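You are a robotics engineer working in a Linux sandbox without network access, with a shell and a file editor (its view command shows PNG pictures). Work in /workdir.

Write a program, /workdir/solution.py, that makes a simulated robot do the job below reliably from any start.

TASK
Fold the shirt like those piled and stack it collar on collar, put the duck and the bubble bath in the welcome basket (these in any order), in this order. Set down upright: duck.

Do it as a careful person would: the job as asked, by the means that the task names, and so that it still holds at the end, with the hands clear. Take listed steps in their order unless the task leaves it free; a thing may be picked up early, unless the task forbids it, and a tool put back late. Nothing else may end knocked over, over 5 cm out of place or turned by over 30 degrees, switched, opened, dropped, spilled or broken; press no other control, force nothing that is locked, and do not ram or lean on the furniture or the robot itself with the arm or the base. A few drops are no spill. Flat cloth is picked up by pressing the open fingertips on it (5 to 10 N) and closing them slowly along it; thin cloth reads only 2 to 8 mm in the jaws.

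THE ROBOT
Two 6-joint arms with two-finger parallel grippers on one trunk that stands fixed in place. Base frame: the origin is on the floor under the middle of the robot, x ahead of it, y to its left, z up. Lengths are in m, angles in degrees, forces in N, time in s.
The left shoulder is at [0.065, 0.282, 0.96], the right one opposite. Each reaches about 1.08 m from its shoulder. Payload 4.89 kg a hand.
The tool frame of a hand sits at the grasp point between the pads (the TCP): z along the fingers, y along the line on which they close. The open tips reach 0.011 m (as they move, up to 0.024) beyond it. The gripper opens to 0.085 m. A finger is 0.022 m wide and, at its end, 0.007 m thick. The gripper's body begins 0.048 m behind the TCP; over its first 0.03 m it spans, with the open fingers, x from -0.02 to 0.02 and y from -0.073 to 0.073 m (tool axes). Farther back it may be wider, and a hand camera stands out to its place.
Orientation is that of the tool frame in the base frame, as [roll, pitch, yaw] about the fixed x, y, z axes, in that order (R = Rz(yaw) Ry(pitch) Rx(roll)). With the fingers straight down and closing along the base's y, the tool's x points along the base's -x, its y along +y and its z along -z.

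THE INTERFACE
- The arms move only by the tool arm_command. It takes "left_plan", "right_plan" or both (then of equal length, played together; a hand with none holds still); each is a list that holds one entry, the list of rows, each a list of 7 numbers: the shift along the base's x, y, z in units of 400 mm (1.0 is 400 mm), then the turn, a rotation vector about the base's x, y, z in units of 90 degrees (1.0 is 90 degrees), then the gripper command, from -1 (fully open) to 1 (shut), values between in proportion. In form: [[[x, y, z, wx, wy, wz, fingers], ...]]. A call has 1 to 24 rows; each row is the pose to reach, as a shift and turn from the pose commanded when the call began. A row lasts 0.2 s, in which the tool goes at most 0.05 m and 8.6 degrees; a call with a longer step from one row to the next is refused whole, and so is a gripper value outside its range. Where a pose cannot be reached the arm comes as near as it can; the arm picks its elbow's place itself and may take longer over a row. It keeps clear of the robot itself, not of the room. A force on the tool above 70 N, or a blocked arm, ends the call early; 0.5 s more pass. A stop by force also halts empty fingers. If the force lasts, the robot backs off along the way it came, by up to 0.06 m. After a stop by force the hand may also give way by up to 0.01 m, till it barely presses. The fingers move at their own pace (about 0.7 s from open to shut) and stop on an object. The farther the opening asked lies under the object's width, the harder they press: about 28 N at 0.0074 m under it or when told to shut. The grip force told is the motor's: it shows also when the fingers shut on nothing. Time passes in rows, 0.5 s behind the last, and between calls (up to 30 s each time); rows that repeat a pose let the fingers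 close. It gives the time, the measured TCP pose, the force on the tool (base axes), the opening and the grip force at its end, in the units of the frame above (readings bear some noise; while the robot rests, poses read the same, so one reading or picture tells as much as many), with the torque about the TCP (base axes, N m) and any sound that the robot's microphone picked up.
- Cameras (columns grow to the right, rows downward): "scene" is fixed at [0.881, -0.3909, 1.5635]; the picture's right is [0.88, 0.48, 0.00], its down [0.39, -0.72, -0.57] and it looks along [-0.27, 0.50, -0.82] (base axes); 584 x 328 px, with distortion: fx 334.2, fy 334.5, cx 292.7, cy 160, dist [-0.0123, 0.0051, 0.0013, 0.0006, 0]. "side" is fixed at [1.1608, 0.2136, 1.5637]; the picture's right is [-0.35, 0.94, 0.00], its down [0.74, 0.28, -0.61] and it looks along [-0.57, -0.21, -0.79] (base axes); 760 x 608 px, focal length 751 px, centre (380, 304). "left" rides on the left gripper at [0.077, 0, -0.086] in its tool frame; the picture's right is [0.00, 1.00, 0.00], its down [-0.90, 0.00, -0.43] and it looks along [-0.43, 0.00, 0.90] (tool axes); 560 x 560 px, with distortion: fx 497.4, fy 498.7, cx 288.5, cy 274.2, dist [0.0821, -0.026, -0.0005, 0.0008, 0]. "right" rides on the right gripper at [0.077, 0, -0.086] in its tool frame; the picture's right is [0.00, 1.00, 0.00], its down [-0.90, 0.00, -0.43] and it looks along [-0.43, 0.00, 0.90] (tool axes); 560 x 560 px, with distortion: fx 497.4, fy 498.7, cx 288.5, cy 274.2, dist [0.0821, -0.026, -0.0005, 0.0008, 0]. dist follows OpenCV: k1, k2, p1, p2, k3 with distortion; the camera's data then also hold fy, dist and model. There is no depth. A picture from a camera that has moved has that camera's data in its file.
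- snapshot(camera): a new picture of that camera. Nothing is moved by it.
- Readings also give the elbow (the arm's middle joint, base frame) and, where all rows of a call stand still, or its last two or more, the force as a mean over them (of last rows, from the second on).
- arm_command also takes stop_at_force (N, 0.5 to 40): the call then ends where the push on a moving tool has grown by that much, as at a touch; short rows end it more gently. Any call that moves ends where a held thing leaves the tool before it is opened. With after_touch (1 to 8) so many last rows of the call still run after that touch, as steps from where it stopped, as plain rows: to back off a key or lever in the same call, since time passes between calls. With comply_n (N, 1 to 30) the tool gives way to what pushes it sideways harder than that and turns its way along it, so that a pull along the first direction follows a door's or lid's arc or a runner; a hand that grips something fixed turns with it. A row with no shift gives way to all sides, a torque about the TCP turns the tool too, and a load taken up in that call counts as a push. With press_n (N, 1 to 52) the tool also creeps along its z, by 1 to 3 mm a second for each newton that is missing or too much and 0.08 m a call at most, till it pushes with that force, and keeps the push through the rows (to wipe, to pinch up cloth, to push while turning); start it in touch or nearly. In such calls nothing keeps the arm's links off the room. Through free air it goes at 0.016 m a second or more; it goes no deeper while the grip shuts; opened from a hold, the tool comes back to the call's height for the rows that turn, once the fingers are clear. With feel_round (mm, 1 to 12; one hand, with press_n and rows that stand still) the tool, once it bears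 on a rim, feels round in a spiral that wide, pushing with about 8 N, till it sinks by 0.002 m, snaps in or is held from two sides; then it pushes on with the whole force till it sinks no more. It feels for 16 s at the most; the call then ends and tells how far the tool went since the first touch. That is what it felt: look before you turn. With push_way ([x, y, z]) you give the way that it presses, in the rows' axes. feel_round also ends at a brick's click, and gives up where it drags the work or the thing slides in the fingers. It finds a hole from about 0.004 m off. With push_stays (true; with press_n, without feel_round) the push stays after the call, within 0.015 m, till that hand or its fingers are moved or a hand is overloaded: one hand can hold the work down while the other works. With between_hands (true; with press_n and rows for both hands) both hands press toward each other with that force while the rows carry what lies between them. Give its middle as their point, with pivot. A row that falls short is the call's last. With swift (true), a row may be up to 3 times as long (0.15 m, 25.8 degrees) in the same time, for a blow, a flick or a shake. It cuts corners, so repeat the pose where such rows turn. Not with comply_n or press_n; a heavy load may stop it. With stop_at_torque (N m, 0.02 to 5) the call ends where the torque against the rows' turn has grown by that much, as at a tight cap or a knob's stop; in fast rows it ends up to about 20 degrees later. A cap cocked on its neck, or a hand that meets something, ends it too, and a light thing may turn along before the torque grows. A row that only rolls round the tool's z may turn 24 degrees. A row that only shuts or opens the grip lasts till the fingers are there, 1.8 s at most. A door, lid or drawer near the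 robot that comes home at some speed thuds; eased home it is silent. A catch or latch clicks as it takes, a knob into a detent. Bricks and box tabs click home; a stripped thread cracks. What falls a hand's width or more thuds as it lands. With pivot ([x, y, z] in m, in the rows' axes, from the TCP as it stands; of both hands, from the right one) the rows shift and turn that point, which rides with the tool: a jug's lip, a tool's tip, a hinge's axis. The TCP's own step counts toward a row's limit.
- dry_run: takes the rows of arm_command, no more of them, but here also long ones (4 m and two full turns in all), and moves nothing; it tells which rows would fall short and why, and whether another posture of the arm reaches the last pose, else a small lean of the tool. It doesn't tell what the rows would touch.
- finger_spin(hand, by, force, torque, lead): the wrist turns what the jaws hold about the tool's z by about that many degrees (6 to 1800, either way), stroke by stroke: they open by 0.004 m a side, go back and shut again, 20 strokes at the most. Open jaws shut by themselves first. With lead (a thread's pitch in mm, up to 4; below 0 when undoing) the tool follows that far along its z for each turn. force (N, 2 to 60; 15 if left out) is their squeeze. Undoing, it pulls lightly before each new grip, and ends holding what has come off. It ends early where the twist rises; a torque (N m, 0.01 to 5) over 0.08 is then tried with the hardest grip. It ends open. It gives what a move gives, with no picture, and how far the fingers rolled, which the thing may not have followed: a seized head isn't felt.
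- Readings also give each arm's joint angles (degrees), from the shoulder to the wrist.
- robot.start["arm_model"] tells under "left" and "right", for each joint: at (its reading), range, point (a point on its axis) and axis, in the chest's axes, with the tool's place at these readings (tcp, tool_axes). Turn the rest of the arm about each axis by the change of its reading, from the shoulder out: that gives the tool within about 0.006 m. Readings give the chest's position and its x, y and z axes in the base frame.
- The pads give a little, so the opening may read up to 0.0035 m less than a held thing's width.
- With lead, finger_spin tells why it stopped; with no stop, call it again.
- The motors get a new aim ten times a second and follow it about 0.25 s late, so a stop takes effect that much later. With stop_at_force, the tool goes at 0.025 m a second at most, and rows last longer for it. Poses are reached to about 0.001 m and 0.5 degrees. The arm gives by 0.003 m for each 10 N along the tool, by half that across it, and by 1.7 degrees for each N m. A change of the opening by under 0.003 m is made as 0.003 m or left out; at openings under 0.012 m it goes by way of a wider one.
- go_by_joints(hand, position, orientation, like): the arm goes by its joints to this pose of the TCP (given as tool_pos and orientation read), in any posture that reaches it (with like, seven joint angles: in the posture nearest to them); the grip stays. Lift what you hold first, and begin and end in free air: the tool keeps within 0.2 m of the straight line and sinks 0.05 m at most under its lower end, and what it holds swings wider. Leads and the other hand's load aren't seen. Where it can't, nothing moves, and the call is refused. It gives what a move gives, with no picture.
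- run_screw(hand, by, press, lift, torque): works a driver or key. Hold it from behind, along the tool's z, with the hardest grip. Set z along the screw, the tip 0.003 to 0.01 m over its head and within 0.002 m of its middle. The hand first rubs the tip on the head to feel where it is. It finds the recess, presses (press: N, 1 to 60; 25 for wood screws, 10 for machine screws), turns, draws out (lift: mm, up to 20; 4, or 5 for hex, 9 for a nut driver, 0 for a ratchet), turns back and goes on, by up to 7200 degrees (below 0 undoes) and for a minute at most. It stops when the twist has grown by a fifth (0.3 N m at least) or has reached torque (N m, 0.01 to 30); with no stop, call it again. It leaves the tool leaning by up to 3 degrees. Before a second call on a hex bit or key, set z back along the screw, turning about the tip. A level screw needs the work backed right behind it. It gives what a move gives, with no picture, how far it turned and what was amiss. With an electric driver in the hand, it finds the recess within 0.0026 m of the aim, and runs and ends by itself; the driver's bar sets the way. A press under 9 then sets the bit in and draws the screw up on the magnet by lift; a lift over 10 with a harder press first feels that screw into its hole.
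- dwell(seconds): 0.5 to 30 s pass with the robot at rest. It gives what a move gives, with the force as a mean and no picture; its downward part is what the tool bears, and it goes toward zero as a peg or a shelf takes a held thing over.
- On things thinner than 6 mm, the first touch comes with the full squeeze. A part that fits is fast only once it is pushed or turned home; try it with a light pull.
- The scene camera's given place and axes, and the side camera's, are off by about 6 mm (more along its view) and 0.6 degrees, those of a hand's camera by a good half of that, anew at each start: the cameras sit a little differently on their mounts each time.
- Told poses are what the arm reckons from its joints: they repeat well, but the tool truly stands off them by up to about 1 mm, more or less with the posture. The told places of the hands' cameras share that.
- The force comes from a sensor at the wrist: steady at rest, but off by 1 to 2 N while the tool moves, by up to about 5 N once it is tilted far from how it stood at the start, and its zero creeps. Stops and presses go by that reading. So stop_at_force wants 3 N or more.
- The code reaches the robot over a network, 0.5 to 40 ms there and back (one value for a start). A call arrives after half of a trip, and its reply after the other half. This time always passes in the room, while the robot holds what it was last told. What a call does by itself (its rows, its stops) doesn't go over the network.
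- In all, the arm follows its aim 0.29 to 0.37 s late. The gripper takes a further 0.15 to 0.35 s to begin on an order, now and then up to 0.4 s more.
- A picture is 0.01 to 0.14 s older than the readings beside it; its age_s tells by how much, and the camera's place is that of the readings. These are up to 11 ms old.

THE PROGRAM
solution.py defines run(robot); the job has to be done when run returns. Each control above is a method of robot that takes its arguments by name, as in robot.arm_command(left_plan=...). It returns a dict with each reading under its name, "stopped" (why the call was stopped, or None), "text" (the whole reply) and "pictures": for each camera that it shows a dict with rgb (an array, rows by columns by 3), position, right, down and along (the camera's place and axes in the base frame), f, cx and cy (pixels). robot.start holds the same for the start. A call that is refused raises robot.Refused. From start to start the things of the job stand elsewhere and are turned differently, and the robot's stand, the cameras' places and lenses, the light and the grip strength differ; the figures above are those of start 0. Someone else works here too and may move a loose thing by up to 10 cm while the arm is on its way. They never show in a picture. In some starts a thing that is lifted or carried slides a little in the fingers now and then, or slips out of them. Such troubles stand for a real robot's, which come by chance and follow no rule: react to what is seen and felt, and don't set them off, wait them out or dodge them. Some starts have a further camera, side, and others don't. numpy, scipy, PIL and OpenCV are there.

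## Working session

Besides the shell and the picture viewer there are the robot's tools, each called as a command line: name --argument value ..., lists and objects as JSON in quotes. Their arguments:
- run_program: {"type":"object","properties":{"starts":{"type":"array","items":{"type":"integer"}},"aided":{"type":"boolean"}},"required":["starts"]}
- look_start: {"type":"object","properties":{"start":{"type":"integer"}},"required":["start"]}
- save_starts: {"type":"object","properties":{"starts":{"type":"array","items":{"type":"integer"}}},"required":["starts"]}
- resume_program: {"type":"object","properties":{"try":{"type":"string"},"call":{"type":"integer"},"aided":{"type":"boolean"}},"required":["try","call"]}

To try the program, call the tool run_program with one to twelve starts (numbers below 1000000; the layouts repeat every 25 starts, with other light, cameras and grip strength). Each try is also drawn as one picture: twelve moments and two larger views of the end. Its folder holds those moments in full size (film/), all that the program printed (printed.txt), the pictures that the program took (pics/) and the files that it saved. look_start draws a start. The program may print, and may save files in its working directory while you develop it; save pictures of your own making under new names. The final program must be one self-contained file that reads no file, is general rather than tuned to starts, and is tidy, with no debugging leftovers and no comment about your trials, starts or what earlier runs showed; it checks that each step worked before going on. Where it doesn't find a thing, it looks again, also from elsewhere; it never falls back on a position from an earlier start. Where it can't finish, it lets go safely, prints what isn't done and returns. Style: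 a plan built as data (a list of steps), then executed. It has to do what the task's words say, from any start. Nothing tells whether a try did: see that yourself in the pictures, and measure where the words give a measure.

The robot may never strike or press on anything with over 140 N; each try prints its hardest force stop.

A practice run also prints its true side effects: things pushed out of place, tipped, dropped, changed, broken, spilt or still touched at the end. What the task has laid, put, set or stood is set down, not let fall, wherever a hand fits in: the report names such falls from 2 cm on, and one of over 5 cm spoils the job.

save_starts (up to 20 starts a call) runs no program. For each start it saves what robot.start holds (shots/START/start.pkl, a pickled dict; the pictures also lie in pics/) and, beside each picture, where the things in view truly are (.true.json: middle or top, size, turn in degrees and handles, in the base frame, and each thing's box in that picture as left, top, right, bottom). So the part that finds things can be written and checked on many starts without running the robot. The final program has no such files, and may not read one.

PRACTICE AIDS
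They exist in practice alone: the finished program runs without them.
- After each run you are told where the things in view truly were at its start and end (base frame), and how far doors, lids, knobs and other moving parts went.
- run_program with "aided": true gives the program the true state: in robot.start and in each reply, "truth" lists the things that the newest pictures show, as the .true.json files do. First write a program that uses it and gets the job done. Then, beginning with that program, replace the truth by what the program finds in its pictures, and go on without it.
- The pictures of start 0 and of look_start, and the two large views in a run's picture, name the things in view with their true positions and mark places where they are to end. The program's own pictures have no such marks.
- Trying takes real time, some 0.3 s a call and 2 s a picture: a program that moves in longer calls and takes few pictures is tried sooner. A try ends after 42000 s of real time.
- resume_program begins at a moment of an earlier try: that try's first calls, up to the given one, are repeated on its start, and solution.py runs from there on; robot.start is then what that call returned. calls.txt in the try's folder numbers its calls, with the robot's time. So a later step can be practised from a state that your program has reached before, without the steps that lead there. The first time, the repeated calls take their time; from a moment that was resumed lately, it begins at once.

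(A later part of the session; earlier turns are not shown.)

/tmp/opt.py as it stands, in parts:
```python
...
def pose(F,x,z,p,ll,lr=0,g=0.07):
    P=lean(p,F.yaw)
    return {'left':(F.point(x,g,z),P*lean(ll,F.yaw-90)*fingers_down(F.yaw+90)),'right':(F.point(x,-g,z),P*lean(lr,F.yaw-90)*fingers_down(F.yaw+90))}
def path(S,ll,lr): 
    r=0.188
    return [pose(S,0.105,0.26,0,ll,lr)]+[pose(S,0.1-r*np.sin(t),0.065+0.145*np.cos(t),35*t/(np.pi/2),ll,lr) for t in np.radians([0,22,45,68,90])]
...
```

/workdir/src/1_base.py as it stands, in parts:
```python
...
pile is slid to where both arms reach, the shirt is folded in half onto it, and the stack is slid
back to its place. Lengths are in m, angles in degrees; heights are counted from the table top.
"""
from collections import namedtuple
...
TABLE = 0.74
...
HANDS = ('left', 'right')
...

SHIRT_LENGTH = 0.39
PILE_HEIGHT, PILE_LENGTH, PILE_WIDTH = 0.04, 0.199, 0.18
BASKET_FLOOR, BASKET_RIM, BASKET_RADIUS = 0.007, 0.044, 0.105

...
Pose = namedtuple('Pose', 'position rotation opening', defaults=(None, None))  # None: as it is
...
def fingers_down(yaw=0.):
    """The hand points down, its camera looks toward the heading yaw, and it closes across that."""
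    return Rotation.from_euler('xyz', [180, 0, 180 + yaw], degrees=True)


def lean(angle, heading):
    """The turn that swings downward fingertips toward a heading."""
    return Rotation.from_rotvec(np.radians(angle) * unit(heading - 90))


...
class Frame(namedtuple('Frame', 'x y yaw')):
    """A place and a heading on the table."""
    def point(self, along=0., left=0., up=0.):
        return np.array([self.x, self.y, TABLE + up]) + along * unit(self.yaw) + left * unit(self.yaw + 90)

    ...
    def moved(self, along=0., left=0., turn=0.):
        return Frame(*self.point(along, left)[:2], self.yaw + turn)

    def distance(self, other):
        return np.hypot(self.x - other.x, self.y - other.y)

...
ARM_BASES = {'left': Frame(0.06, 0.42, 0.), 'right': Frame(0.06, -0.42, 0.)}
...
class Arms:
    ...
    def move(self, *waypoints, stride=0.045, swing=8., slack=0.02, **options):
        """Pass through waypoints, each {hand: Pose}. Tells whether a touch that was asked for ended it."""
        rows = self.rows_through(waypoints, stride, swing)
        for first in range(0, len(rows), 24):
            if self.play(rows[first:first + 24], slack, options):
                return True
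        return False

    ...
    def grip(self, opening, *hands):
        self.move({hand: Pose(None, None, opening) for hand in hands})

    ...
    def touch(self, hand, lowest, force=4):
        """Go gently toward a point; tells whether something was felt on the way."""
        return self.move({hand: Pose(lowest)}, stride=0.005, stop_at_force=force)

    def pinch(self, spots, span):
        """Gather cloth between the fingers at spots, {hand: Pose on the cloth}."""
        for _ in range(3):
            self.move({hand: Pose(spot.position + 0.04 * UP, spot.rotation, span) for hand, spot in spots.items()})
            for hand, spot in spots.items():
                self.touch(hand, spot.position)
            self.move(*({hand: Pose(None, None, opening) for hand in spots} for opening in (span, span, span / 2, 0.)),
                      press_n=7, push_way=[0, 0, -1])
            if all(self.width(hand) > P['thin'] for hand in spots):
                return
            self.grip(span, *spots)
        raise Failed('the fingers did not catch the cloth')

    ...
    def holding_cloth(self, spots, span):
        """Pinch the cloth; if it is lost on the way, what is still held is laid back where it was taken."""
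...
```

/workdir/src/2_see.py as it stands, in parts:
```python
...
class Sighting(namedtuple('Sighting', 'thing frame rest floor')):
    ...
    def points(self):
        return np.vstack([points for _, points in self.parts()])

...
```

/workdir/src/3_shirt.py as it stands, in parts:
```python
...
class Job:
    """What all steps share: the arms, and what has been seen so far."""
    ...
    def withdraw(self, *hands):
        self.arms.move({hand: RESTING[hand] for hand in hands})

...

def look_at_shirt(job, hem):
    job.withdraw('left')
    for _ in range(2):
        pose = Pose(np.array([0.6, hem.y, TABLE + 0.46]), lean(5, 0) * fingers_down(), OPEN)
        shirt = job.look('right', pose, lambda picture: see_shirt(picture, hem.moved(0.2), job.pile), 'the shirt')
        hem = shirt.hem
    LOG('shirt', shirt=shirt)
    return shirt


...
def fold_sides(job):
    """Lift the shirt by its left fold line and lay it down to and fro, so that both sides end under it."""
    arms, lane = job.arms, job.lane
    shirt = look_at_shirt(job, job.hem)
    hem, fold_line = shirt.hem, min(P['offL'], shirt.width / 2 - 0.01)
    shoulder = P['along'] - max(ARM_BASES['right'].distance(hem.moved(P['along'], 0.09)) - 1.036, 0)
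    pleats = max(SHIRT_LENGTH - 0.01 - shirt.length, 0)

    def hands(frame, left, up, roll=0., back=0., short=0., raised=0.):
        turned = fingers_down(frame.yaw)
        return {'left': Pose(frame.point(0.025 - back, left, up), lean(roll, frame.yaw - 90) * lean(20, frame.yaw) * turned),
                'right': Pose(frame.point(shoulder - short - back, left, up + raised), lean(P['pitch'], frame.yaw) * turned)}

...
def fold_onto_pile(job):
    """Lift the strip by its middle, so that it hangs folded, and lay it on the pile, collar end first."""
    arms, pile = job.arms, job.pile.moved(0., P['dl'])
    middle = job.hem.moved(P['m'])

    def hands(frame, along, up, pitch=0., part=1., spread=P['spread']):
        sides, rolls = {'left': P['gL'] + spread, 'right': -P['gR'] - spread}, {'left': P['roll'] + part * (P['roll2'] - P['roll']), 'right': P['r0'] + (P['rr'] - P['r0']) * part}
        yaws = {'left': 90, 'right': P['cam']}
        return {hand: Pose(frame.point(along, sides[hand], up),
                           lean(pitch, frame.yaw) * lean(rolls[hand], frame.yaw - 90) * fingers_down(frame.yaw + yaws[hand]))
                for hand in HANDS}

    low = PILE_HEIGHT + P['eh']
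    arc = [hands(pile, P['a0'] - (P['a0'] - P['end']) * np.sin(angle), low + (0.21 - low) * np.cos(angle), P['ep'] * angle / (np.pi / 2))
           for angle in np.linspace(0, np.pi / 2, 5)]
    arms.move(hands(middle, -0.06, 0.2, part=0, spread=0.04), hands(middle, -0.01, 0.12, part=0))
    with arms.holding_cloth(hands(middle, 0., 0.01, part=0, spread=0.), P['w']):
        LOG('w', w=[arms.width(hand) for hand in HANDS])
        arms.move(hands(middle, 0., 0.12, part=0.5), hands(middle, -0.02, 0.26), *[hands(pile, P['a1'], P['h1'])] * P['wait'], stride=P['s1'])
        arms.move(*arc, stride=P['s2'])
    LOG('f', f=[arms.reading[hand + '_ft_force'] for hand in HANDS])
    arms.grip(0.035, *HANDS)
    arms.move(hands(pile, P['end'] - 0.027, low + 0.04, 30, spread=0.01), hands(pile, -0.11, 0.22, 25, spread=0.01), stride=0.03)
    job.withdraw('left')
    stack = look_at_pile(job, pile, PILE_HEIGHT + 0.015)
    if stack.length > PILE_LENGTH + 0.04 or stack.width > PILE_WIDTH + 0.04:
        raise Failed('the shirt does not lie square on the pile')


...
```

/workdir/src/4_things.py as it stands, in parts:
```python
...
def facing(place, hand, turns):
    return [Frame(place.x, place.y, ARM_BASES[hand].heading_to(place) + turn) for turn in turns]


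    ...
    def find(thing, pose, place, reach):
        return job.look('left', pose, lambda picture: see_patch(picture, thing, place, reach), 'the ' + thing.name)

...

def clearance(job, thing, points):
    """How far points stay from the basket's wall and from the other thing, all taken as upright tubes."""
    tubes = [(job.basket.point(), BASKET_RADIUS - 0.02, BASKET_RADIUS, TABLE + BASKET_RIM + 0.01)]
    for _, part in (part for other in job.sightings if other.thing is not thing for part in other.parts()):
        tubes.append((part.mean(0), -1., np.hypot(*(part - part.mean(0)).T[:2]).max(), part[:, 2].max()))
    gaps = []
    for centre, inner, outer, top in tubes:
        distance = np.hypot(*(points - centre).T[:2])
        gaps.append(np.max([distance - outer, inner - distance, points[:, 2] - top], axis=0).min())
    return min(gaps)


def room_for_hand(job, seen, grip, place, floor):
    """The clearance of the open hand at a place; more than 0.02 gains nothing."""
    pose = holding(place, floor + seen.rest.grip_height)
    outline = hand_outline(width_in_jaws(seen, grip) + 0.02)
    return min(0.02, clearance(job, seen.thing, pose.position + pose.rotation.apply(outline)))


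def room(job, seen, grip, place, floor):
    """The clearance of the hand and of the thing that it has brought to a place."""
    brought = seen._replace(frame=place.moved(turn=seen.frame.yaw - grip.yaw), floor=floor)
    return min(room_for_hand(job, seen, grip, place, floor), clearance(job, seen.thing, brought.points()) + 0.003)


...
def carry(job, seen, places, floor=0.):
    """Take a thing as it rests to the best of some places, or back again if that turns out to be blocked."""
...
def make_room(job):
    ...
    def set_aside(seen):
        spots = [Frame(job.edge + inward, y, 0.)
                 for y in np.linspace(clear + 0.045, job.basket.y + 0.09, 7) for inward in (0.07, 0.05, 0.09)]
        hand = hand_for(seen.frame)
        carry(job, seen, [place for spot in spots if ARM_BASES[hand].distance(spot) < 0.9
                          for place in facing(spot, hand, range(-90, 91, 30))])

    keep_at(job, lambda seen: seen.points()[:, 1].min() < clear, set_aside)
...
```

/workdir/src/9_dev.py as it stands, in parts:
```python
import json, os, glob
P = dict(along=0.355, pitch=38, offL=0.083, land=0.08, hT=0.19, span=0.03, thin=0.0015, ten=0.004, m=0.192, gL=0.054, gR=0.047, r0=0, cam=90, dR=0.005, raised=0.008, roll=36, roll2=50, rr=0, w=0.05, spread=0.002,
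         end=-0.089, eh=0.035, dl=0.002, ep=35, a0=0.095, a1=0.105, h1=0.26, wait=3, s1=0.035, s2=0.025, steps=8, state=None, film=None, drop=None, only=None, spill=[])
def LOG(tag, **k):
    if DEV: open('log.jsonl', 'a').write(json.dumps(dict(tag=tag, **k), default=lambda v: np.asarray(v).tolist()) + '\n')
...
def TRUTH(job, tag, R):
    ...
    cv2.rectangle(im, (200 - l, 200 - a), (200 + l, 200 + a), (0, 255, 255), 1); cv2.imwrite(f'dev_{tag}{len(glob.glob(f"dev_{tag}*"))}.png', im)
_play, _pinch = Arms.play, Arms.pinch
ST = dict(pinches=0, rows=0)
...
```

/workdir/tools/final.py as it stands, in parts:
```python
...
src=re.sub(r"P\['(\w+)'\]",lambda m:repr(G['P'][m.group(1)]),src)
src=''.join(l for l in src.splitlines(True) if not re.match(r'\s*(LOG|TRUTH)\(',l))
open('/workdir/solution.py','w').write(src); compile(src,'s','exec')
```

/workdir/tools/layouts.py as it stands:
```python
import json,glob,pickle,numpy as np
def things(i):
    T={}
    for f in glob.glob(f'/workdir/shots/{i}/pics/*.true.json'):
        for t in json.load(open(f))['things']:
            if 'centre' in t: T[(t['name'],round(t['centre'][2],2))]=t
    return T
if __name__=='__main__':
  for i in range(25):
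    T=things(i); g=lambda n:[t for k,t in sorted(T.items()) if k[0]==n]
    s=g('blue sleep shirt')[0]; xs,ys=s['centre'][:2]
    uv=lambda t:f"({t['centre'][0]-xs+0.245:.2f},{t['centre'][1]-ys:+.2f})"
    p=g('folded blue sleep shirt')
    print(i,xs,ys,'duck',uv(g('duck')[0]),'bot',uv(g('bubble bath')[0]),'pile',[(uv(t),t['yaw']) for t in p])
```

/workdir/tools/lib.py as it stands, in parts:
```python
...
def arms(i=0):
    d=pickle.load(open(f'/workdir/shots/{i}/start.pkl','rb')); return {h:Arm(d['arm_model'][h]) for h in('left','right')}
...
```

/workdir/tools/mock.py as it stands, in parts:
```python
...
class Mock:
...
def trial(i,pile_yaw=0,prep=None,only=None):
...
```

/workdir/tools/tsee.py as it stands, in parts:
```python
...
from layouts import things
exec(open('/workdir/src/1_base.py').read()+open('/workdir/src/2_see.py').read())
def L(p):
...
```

```bash
cd /workdir && sed -i 's/a0=0.095, a1=0.105/a0=0.103, a1=0.108/' src/9_dev.py && python3 - <<'E'
import json,glob,sys,numpy as np
sys.path.insert(0,'tools')
from layouts import things
P={}
for r in sorted(glob.glob('runs/0[23]*')+glob.glob('runs/040*')):
    try: L=[json.loads(l) for l in open(r+'/log.jsonl')]
    except: continue
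    n=int(r.split('start')[1])%25; p=[e for e in L if e['tag']=='pile']
    if p and p[0]['slabs'] and n not in P and p[0]['slabs'][0][0]>0.745: P[n]=p[0]['slabs'][0]
for i in range(25):
    T=things(i); g=lambda n:[t for k,t in sorted(T.items()) if k[0]==n][0]
    s=np.array(g('blue sleep shirt')['centre'][:2]); d=np.array(g('duck')['centre'][:2]); b=np.array(g('bubble bath')['centre'][:2]); B=s+[0.005,0.4]
    f=lambda v:'%4d %4d'%tuple(np.round(1000*v))
    print('%2d'%i,f(s),'| duck',f(d-B),'r%3d'%(1000*np.hypot(*(d-B))),'| bottle',f(b-B),'r%3d'%(1000*np.hypot(*(b-B))),'| apart %3d'%(1000*np.hypot(*(d-b))),'| pile',(f(np.array(P[i][:2])-s),P[i][2]) if i in P else '')
E
cat tools/geo.py
```

```text
 0  845 -185 | duck  -68 -197 r208 | bottle -145   -4 r145 | apart 207 | pile (' -89 -313', 4.0)
 1  895 -335 | duck -164   49 r171 | bottle -181  -61 r191 | apart 111 | pile ('-105 -320', 8.0)
 2  895 -335 | duck -161   40 r165 | bottle -144 -111 r181 | apart 151 | pile (' -82 -352', -11.0)
 3  895 -235 | duck -158  -18 r159 | bottle -107 -149 r183 | apart 140 | pile (' -34 -343', -23.0)
 4  845 -185 | duck -163  -40 r167 | bottle  -14 -150 r150 | apart 185 | pile ('   1 -349', -1.0)
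 5  895 -235 | duck -166 -145 r220 | bottle -156   30 r158 | apart 175 | pile (' -26 -365', 21.0)
 6  895 -285 | duck -157  -94 r182 | bottle -185   67 r196 | apart 163 | pile (' -73 -338', -1.0)
 7  845 -135 | duck -187 -211 r281 | bottle -152   80 r171 | apart 293 | pile (' -32 -365', 19.0)
 8  845 -235 | duck -176   11 r176 | bottle -146 -159 r215 | apart 172 | pile ('  -5 -364', -17.0)
 9  895 -235 | duck -150   93 r176 | bottle -107 -220 r244 | apart 315 | pile (' -75 -333', 30.0)
10  845 -285 | duck -167   69 r180 | bottle -170  -77 r186 | apart 146 | pile (' -88 -341', 18.0)
11  895 -285 | duck -185 -142 r233 | bottle -198   51 r204 | apart 193 | pile ('-108 -347', 7.0)
12  845 -185 | duck -187   27 r188 | bottle -208  -54 r214 | apart  83 | pile (' -53 -350', -11.0)
13  895 -335 | duck -242   20 r242 | bottle -175 -115 r209 | apart 150 | pile (' -97 -329', -6.0)
14  845 -185 | duck -165   53 r173 | bottle -183 -215 r282 | apart 268 | pile 
15  895 -185 | duck -155   25 r157 | bottle -179  -84 r197 | apart 111 | pile (' -62 -358', 1.0)
16  895 -135 | duck -151  -54 r160 | bottle -155  106 r187 | apart 160 | pile (' -64 -348', 30.0)
17  895 -285 | duck -164   66 r176 | bottle -104 -142 r176 | apart 216 | pile 
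18  845 -185 | duck -167   48 r173 | bottle -161 -119 r200 | apart 167 | pile (' -75 -326', 0.0)
19  845 -185 | duck -156   57 r166 | bottle -194  -17 r194 | apart  83 | pile (' -77 -322', 2.0)
20  845 -335 | duck -187   88 r206 | bottle -162  -28 r164 | apart 118 | pile (' -81 -347', 0.0)
21  895 -285 | duck  -54 -192 r199 | bottle -152   31 r155 | apart 243 | pile ('   8 -345', 3.0)
22  845 -285 | duck -193   69 r204 | bottle  -51 -174 r181 | apart 281 | pile 
23  895 -285 | duck -175   90 r196 | bottle -168    8 r168 | apart  82 | pile (' -32 -351', -18.0)
24  895 -285 | duck -196   24 r197 | bottle  -80 -191 r207 | apart 244 | pile (' -78 -329', 3.0)
import sys; sys.path.insert(0,'/workdir/tools')
import numpy as np
from scipy.spatial.transform import Rotation as Rot
BASE={'left':np.array([0.06,0.42,0.96]),'right':np.array([0.06,-0.42,0.96])}
def arm(hand,p,R):
    """margin of reach, wrist roll, link points (elbow, wrist1, wrist2, W)"""
    M=R.as_matrix(); z=M[:,2]; W=p-0.242*z; d=W-BASE[hand]; s=-1 if hand=='left' else 1
    q1=np.arctan2(d[1],d[0])-s*np.arcsin(0.130/np.hypot(*d[:2])); f=np.array([np.cos(q1),np.sin(q1),0]); n=np.array([-f[1],f[0],0])
    u=np.cross(z,n); u/=np.linalg.norm(u); P4=W-0.1*u; e=P4-BASE[hand]; r,h=e@f,e[2]; L=np.hypot(r,h)
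    c=np.clip((0.425**2+L*L-0.392**2)/(2*0.425*L),-1,1); a=np.arctan2(h,r)+np.arccos(c)
    E=BASE[hand]+0.425*(np.cos(a)*f+np.sin(a)*np.array([0,0,1]))
    roll=np.degrees(np.arctan2(np.cross(u,-M[:,0])@z,u@-M[:,0]))
    return 0.8165-L,roll,[E,P4-s*0.127*n,P4,W]
def box(x,y,z,st=0.01):
    g=[np.linspace(a,b,int(abs(b-a)/st)+2) for a,b in (x,y,z)]; P=np.stack(np.meshgrid(*g),-1).reshape(-1,3)
    return P[sum((P[:,i]==g[i][0])|(P[:,i]==g[i][-1]) for i in range(3))>=2]
def cyl(r,z0,z1): return np.array([[r*np.cos(a),r*np.sin(a),z] for a in np.arange(0,6.28,0.4) for z in np.arange(z0,z1,0.015)])
FIX=np.vstack([box((-0.02,0.02),(-0.045,0.045),(-0.1,-0.048)),cyl(0.0375,-0.16,-0.078),cyl(0.045,-0.29,-0.16),box((0.066,0.1),(-0.025,0.025),(-0.135,-0.10)),box((-0.057,-0.032),(-0.025,0.025),(-0.14,-0.10))])
def cloud(p,R,w):
    F=[]; tip=0.011+0.013*np.sqrt(max(0,1-(w/0.085)**2))
    for s in(-1,1):
        for z,y,x in ((tip,0.007,0.011),(0,0.008,0.011),(-0.015,0.015,0.013),(-0.03,0.024,0.014),(-0.048,0.03,0.02),(-0.07,0.03,0.02)):
            F+=[[a*x,s*(w/2+b*y),z] for a in(-1,1) for b in(0,1)]
    return p+R.apply(np.vstack([F,FIX])),len(F)
def basket_clear(C,B):
    d=C[:,:2]-B; r=np.hypot(*d.T); h=C[:,2]-0.74
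    wall=np.hypot(np.maximum(np.abs(r-0.098)-0.007,0),np.maximum(h-0.05,0))
    hd=np.sqrt(np.maximum(np.abs(d[:,0])-0.035,0)**2+(np.abs(d[:,1])-0.1)**2+np.maximum(h-0.062,0)**2)-0.009
    return min(wall.min(),hd.min())
if __name__=='__main__':
    from lib import arms,ori
    A=arms(0)
    for h,p,R in (('left',[0.85,-0.15,0.76],ori(90,45,-90)),('right',[0.68,-0.44,0.8],ori(105,0)),('left',[0.75,-0.35,1.0],ori(130,45,-50)),('right',[1.02,-0.1,0.76],ori(0,40,0))):
        q,e=A[h].ik(np.array(p),R,n=200); m,roll,P=arm(h,np.array(p),R); print(round(e,4),np.degrees(q).round(),round(m,3),round(roll),np.round(P[1],3),A[h].fk(q)[2][3].round(3))
```

```bash
cd /workdir && cat > tools/fuzz.py <<'E'
import sys,os,re; sys.path.insert(0,'/workdir/tools')
import mock,numpy as np
def one(seed):
    rng=np.random.default_rng(seed); info={}
    def prep(m,G):
        F=G['Frame']
        while True:
            p=rng.uniform([-0.23,-0.22],[0.0,0.11],(2,2))
            if np.hypot(*p.T).min()>0.145 and np.hypot(*(p[0]-p[1]))>0.08 and not any(x>-0.03 and y<-0.16 for x,y in p): break
        m.th={'duck':F(m.B.x+p[0,0],m.B.y+p[0,1],rng.uniform(-180,180)),'bubble bath':F(m.B.x+p[1,0],m.B.y+p[1,1],0)}
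        q=rng.uniform([-0.11,-0.368,-30],[0.02,-0.31,30]); m.pile=F(m.xs+q[0],m.ys+q[1],q[2])
        info['t']='d%s/%d b%s p%s/%d'%(np.round(1000*p[0]).astype(int),m.th['duck'].yaw,np.round(1000*p[1]).astype(int),np.round(1000*q[:2]).astype(int),q[2])
    try: s=mock.trial(int(rng.choice([7,0,8,10,20,16,15,3,6,1])),prep=prep)
    except Exception as e: s='EXC %r'%e
    return seed,info['t'],s
if __name__=='__main__':
    from multiprocessing import Pool
    lim=dict(reachl=-10,reachr=-15,roll=0,table=5,basket=1,wall=15,thing=3,self=10); n=0
    for seed,t,s in Pool().imap(one,eval(sys.argv[1])):
        bad=[m.group(0) for m in re.finditer(r'(\w+) (-?\d+)@\S+',s) if int(m.group(2))<lim[m.group(1)]]
        picks=re.search(r'\] (.*) rows',s); n+=1
        if bad or 'EXC' in s or 'RETRY' in s or len(picks.group(1).split())>4: print(seed,s[:s.find(')')+1] if 'EXC' not in s else s,t,picks.group(1) if picks else '',*bad,flush=True)
    print(n,'done')
E
time SELF=0.02 OMP_NUM_THREADS=1 timeout 550 python3 tools/fuzz.py "range(100)"
```

```text
8 3 (0.895 -0.235) d[-140  -75]/-7 b[-144 -185] p[ -79 -353]/-18 bL dL bL  thing 1@fill_basket:11
9 20 (0.845 -0.335) d[ -48 -156]/166 b[-216 -178] p[ -93 -355]/-7 bL dR dL bL  basket -0@make_room:27
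18 6 (0.895 -0.285) d[-202 -164]/-173 b[ -62 -179] p[ -85 -345]/12 dL bR dL bL  thing 2@fill_basket:11
25 16 (0.895 -0.135) d[-230 -149]/-110 b[-145 -219] p[  19 -322]/-22 dL bL dL bL  reachr -19@find_pile:2
36 10 (0.845 -0.285) d[ -15 -148]/-5 b[-166 -155] p[ -75 -324]/25 bL dR dL bL  basket -8@make_room:27
64 16 (0.895 -0.135) d[-110 -198]/-149 b[-157   63] p[  18 -332]/-20 dL dL bL  reachr -17@return_pile:7
66 1 (0.895 -0.335) d[ -35 -186]/147 b[-129  -68] p[  -7 -337]/-21 dR bL dL bL  reachl -19@make_room:5
67 3 (0.895 -0.235) d[ -20 -146]/127 b[-227   50] p[  16 -326]/-9 dL dL bL  basket -4@make_room:10
68 20 (0.845 -0.335) d[-105 -117]/25 b[-229  -81] p[ -26 -315]/-14 dL bL dL bL  thing 2@fill_basket:11
73 6 (0.895 -0.285) d[-160 -131]/-168 b[  -3 -147] p[   1 -358]/20 dL bR dL bL  thing 2@fill_basket:11
82 3 (0.895 -0.235) d[ -14 -146]/-127 b[-160   94] p[ -43 -347]/21 dL* dL bL  basket -9@make_room:10
86 1 (0.895 -0.335) d[-190  -17]/105 b[-144  -98] p[  15 -360]/-5 bL dL bL  reachr -21@find_pile:2
100 done
real	0m48.437s
user	1m34.558s
sys	0m0.784s
```

```bash
cd /workdir && cp src/4_things.py q/4_things_040.py && python3 - <<'E'
s=open('src/4_things.py').read()
s=s.replace('''def clearance(job, thing, points):
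    """How far points stay from the basket's wall and from the other thing, all taken as upright tubes."""
    tubes = [(job.basket.point(), BASKET_RADIUS - 0.02, BASKET_RADIUS, TABLE + BASKET_RIM + 0.01)]''','''def clearance(job, thing, points, wall_height):
    """How far points stay from the basket's wall and from the other thing, all taken as upright tubes."""
    tubes = [(job.basket.point(), BASKET_RADIUS - 0.02, BASKET_RADIUS, TABLE + wall_height)]''')
s=s.replace('''    return min(0.02, clearance(job, seen.thing, pose.position + pose.rotation.apply(outline)))''','''    return min(0.02, clearance(job, seen.thing, pose.position + pose.rotation.apply(outline), BASKET_HANDLES))''')
s=s.replace('''    return min(room_for_hand(job, seen, grip, place, floor), clearance(job, seen.thing, brought.points()) + 0.003)''','''    return min(room_for_hand(job, seen, grip, place, floor),
               clearance(job, seen.thing, brought.points(), BASKET_RIM + 0.01) + 0.003)''')
open('src/4_things.py','w').write(s)
s=open('src/1_base.py').read()
s=s.replace("BASKET_FLOOR, BASKET_RIM, BASKET_RADIUS = 0.007, 0.044, 0.105","BASKET_FLOOR, BASKET_RIM, BASKET_HANDLES, BASKET_RADIUS = 0.007, 0.044, 0.07, 0.105")
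open('src/1_base.py','w').write(s)
E
SELF=0.02 OMP_NUM_THREADS=1 timeout 550 python3 tools/fuzz.py "range(300)" | grep -v "reachr -[12][0-9]@[a-z]*_pile:.$"; SELF=0.02 OMP_NUM_THREADS=1 python3 tools/mock.py | sed -e 's/\[.*\]//'
```

```text
8 3 (0.895 -0.235) d[-140  -75]/-7 b[-144 -185] p[ -79 -353]/-18 bL dL bL  thing 1@fill_basket:11
9 20 (0.845 -0.335) d[ -48 -156]/166 b[-216 -178] p[ -93 -355]/-7 bL dR dL bL  basket -0@make_room:27
18 6 (0.895 -0.285) d[-202 -164]/-173 b[ -62 -179] p[ -85 -345]/12 dL bR dL bL  thing 2@fill_basket:11
66 1 (0.895 -0.335) d[ -35 -186]/147 b[-129  -68] p[  -7 -337]/-21 dR bL dL bL  reachl -19@make_room:5
67 3 (0.895 -0.235) d[ -20 -146]/127 b[-227   50] p[  16 -326]/-9 dL dL bL  basket -4@make_room:10
68 20 (0.845 -0.335) d[-105 -117]/25 b[-229  -81] p[ -26 -315]/-14 dL bL dL bL  thing 2@fill_basket:11
73 6 (0.895 -0.285) d[-160 -131]/-168 b[  -3 -147] p[   1 -358]/20 dL bR dL bL  thing 2@fill_basket:11
82 3 (0.895 -0.235) d[ -14 -146]/-127 b[-160   94] p[ -43 -347]/21 dL* dL bL  basket -9@make_room:10
125 20 (0.845 -0.335) d[-116  -91]/100 b[-189 -187] p[  -8 -317]/-10 bL dL dL bL  basket 0@make_room:26
208 6 (0.895 -0.285) d[-182 -189]/160 b[ -87 -207] p[ -27 -312]/22 dL bR dL bL  thing 2@fill_basket:11
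211 0 (0.845 -0.185) d[   0 -155]/-44 b[-220   10] p[ -63 -363]/0 dL dL bL  basket -2@make_room:10
215 6 (0.895 -0.285) d[-173 -160]/-110 b[ -52 -153] p[ -17 -336]/1 dL bR dL bL  thing 2@fill_basket:11
222 20 (0.845 -0.335) d[-120  -91]/-146 b[-210  -99] p[ -48 -333]/14 dL bL dL bL  thing 2@make_room:12
252 6 (0.895 -0.285) d[-188 -120]/161 b[ -56 -199] p[  13 -328]/19 dL bR dL bL  thing 2@fill_basket:11
262 3 (0.895 -0.235) d[-147 -203]/-108 b[-210  -65] p[ -49 -313]/8 dL dL bL  thing 1@make_room:12
300 done
0 (0.845 -0.185)  dL dL bL  rows 732 
1 (0.895 -0.335)  dL bL  rows 706 
2 (0.895 -0.335)  bL bL dL  rows 778 reachl 8@fill_basket:15
3 (0.895 -0.235)  bL dL bL  rows 770 reachr -2@find_pile:2
4 (0.845 -0.185)  bL bL dL  rows 739 
5 (0.895 -0.235)  dL dL bL  rows 754 
6 (0.895 -0.285)  dL dL bL  rows 771 reachr -4@find_pile:2
7 (0.845 -0.135)  dL dL bL  rows 741 
8 (0.845 -0.235)  bL dL bL  rows 725 
9 (0.895 -0.235)  bR dL bL  rows 789 reachr -2@find_pile:2
10 (0.845 -0.285)  dL bL  rows 671 
11 (0.895 -0.285)  dL dL bL  rows 776 
12 (0.845 -0.185)  bL dL  rows 646 
13 (0.895 -0.335)  bL dL bL  rows 785 
14 (0.845 -0.185)  bL dL bL  rows 727 
15 (0.895 -0.185)  dL* bL  rows 667 reachr -1@find_pile:2
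16 (0.895 -0.135)  dL bL  rows 644 reachr 8@fold_sides:8
17 (0.895 -0.285)  bL dL bL  rows 759 
18 (0.845 -0.185)  dL bL  rows 652 
19 (0.845 -0.185)  dL bL  rows 656 
20 (0.845 -0.335)  dL bL  rows 688 
21 (0.895 -0.285)  dR dL bL  rows 813 reachr -4@find_pile:2
22 (0.845 -0.285)  bR dL bL  rows 773 
23 (0.895 -0.285)  dL bL  rows 680 
24 (0.895 -0.285)  bR dL bL  rows 790 reachr -4@find_pile:2
```

```bash
cd /workdir && cp q/4_things_040.py src/4_things.py && rm -rf q/src_dev && cp -r src q/src_dev && python3 - <<'E'
import re
def sub(s,a,b):
    assert a in s,a
    return s.replace(a,b)
s=open('src/1_base.py').read()
s=sub(s,"BASKET_FLOOR, BASKET_RIM, BASKET_HANDLES, BASKET_RADIUS = 0.007, 0.044, 0.07, 0.105","BASKET_FLOOR, BASKET_RIM, BASKET_RADIUS = 0.007, 0.044, 0.105")
s=sub(s,"P['thin']","THINNEST_PINCH")
s=sub(s,"SHIRT_LENGTH = 0.39\n","SHIRT_LENGTH = 0.39\nTHINNEST_PINCH = 0.0015  # jaws that close farther hold no cloth\n")
s=sub(s,'''back to its place. Lengths are in m, angles in degrees; heights are counted from the table top.
''','''back to its place. The duck and the bottle are carried low and set down by touch. Everything is found
with the hands' cameras. Lengths are in m, angles in degrees; heights are counted from the table top.
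''')
open('src/1_base.py','w').write(s)

s=open('src/2_see.py').read()
s=''.join(l for l in s.splitlines(True) if not re.match(r'\s*(LOG|TRUTH)\(',l)); open('src/2_see.py','w').write(s)
s=open('src/4_things.py').read()
s=''.join(l for l in s.splitlines(True) if not re.match(r'\s*(LOG|TRUTH)\(',l))
s=sub(s,'''        carry(job, seen, [place for spot in spots if ARM_BASES[hand].distance(spot) < 0.9
                          for place in facing(spot, hand, range(-90, 91, 30))])
''','''        spots = [spot for spot in spots if ARM_BASES[hand].distance(spot) < 0.9] or spots
        carry(job, seen, [place for spot in spots for place in facing(spot, hand, range(-90, 91, 30))])
''')
open('src/4_things.py','w').write(s)

s=open('src/3_shirt.py').read()
s=''.join(l for l in s.splitlines(True) if not re.match(r'\s*(LOG|TRUTH)\(',l))
s=sub(s,'''def look_at_shirt(job, hem):
''','''FOLD_LINE = 0.083  # from the middle of the shirt to where a side turns under
SHOULDER = 0.355  # from the hem to where the right hand takes the shirt
RIGHT_REACH = 1.036  # on the table, from the base of the arm


def look_at_shirt(job, hem):
    """The shirt, seen first from where it is thought to lie and then from straight before it."""
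''')
s=sub(s,s[s.index("    hem, fold_line = shirt.hem"):s.index("    job.withdraw('left')\n    strip")],'''    hem, fold_line = shirt.hem, min(FOLD_LINE, shirt.width / 2 - 0.01)
    shoulder = SHOULDER - max(ARM_BASES['right'].distance(hem.moved(SHOULDER, 0.09)) - RIGHT_REACH, 0)
    pleats = max(SHIRT_LENGTH - 0.01 - shirt.length, 0)

    def hands(frame, left, up, roll=20., back=0., raised=0., far=shoulder + 0.004):
        """The left hand at the hem and the right one at the shoulder, keeping the cloth taut."""
        turned = fingers_down(frame.yaw)
        return {'left': Pose(frame.point(0.025 - back, left, up), lean(roll, frame.yaw - 90) * lean(20, frame.yaw) * turned),
                'right': Pose(frame.point(far - back, left, up + raised), lean(38, frame.yaw) * turned)}

    spots = {'left': hands(hem, fold_line, 0.005, roll=0.)['left'],
             'right': hands(hem, fold_line - 0.005, 0.005, far=shoulder - pleats)['right']}
    for hand in ('right', 'left'):
        arms.move({hand: Pose(spots[hand].position + [-0.01, 0, 0.17], spots[hand].rotation, 0.025)})
    with arms.holding_cloth(spots, span=0.03):
        between = Frame(lane.x, (hem.y + lane.y) / 2, lane.yaw)
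        arms.move(hands(between, 0.08, 0.18, roll=10.), hands(lane, 0.05, 0.335, back=0.03), stride=0.03)
        # The height at which the hands turn back sets the width of the strip.
        arms.move(hands(lane, -0.12, 0.19, raised=0.008), hands(lane, -0.02, 0.125), hands(lane, 0.08, 0.033), stride=0.025)
    arms.grip(0.03, *HANDS)
    arms.move(hands(lane, 0.105, 0.08, back=0.01), stride=0.02)
    arms.move(hands(lane, 0.11, 0.2, back=0.05))
''')
s=sub(s,s[s.index("    arms, pile = job.arms, job.pile.moved(0., P['dl'])"):s.index("    job.withdraw('left')\n    stack")],'''    arms, middle, pile = job.arms, job.hem.moved(0.192), job.pile.moved(0., 0.002)
    collar_end, fold_end, high, low = 0.103, -0.089, 0.21, PILE_HEIGHT + 0.035

    def hands(frame, along, up, pitch=0., roll=50., spread=0.002):
        """The hands side by side across the strip; the left one leans, for its reach and for room."""
        tipped, turned = lean(pitch, frame.yaw), fingers_down(frame.yaw + 90)
        return {'left': Pose(frame.point(along, 0.054 + spread, up), tipped * lean(roll, frame.yaw - 90) * turned),
                'right': Pose(frame.point(along, -0.047 - spread, up), tipped * turned)}

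    stop_swinging = [hands(pile, collar_end + 0.005, 0.26)] * 3
    arc = [hands(pile, collar_end + (fold_end - collar_end) * np.sin(angle), low + (high - low) * np.cos(angle), pitch)
           for angle, pitch in np.linspace((0, 0), (np.pi / 2, 35), 5)]
    arms.move(hands(middle, -0.06, 0.2, roll=36., spread=0.04), hands(middle, -0.01, 0.12, roll=36.))
    with arms.holding_cloth(hands(middle, 0., 0.01, roll=36., spread=0.), span=0.05):
        arms.move(hands(middle, 0., 0.12, roll=43.), hands(middle, -0.02, 0.26), *stop_swinging, stride=0.035)
        arms.move(*arc, stride=0.025)
    arms.grip(0.035, *HANDS)
    arms.move(hands(pile, fold_end - 0.027, low + 0.04, 30, spread=0.01), hands(pile, -0.11, 0.22, 25, spread=0.01), stride=0.03)
''')
open('src/3_shirt.py','w').write(s)

s=open('src/9_dev.py').read()
s=sub(s,s[s.index("P = dict("):s.index("def LOG")],"P = dict(steps=8, state=None, film=None, drop=None, only=None, spill=[])\n")
s=sub(s,"_play, _pinch =","""_lp, _ls, _sv, _look = look_at_pile, look_at_shirt, survey, Job.look
def look_at_pile(job, near, height):
    r = _lp(job, near, height); TRUTH(job, 'pile' if height < 0.045 else 'stack', r); return r
def look_at_shirt(job, hem):
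    r = _ls(job, hem); LOG('shirt', shirt=r); return r
def survey(job):
    _sv(job); LOG('survey', s=[(np.round(s.frame, 3).tolist(), s.rest.tilt, s.floor) for s in job.sightings])
def look(job, hand, pose, see, what):
    r = _look(job, hand, pose, see, what)
    if 'half' in what: TRUTH(job, 'strip', r)
    return r
Job.look = look
_play, _pinch =""")
open('src/9_dev.py','w').write(s)
E
grep -n "P\[" src/[1-8]*.py; cat src/[1-8]*.py > solution.py && python3 -m py_compile solution.py && (python3 -m pyflakes solution.py 2>&1 | head); awk 'length>125' solution.py; wc -l solution.py
cat > /tmp/same.py <<'E'
import sys,glob; sys.path.insert(0,'/workdir/tools')
import mock,numpy as np
def rec(d,i):
    def build():
        G={}; exec(''.join(open(f).read() for f in sorted(glob.glob(d+'/*.py'))),G); return G
    mock.build=build; calls=[]; orig=mock.Mock.arm_command
    def ac(s,**k): calls.append(k); return orig(s,**k)
    mock.Mock.arm_command=ac; mock.trial(i,10); mock.Mock.arm_command=orig; return calls
for i in (1,9,16):
    a,b=rec('/workdir/q/src_dev',i),rec('/workdir/src',i)
    print(len(a),len(b),max(np.abs(np.array(x[k],float)-np.array(y[k],float)).max() for x,y in zip(a,b) for k in x))
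E
SELF=0.02 python3 /tmp/same.py
```

```text
python3.13: No module named pyflakes
       for tilt, toward, height in ((112, 100, 0.021), (112, -100, 0.021), (65, 75, 0.022), (65, -75, 0.022), (147, 180, 0.027)))],
    arms.move(hands(pile, fold_end - 0.027, low + 0.04, 30, spread=0.01), hands(pile, -0.11, 0.22, 25, spread=0.01), stride=0.03)
876 solution.py
95 95 6.938893903907228e-17
112 112 3.469446951953614e-17
94 94 3.469446951953614e-17
```

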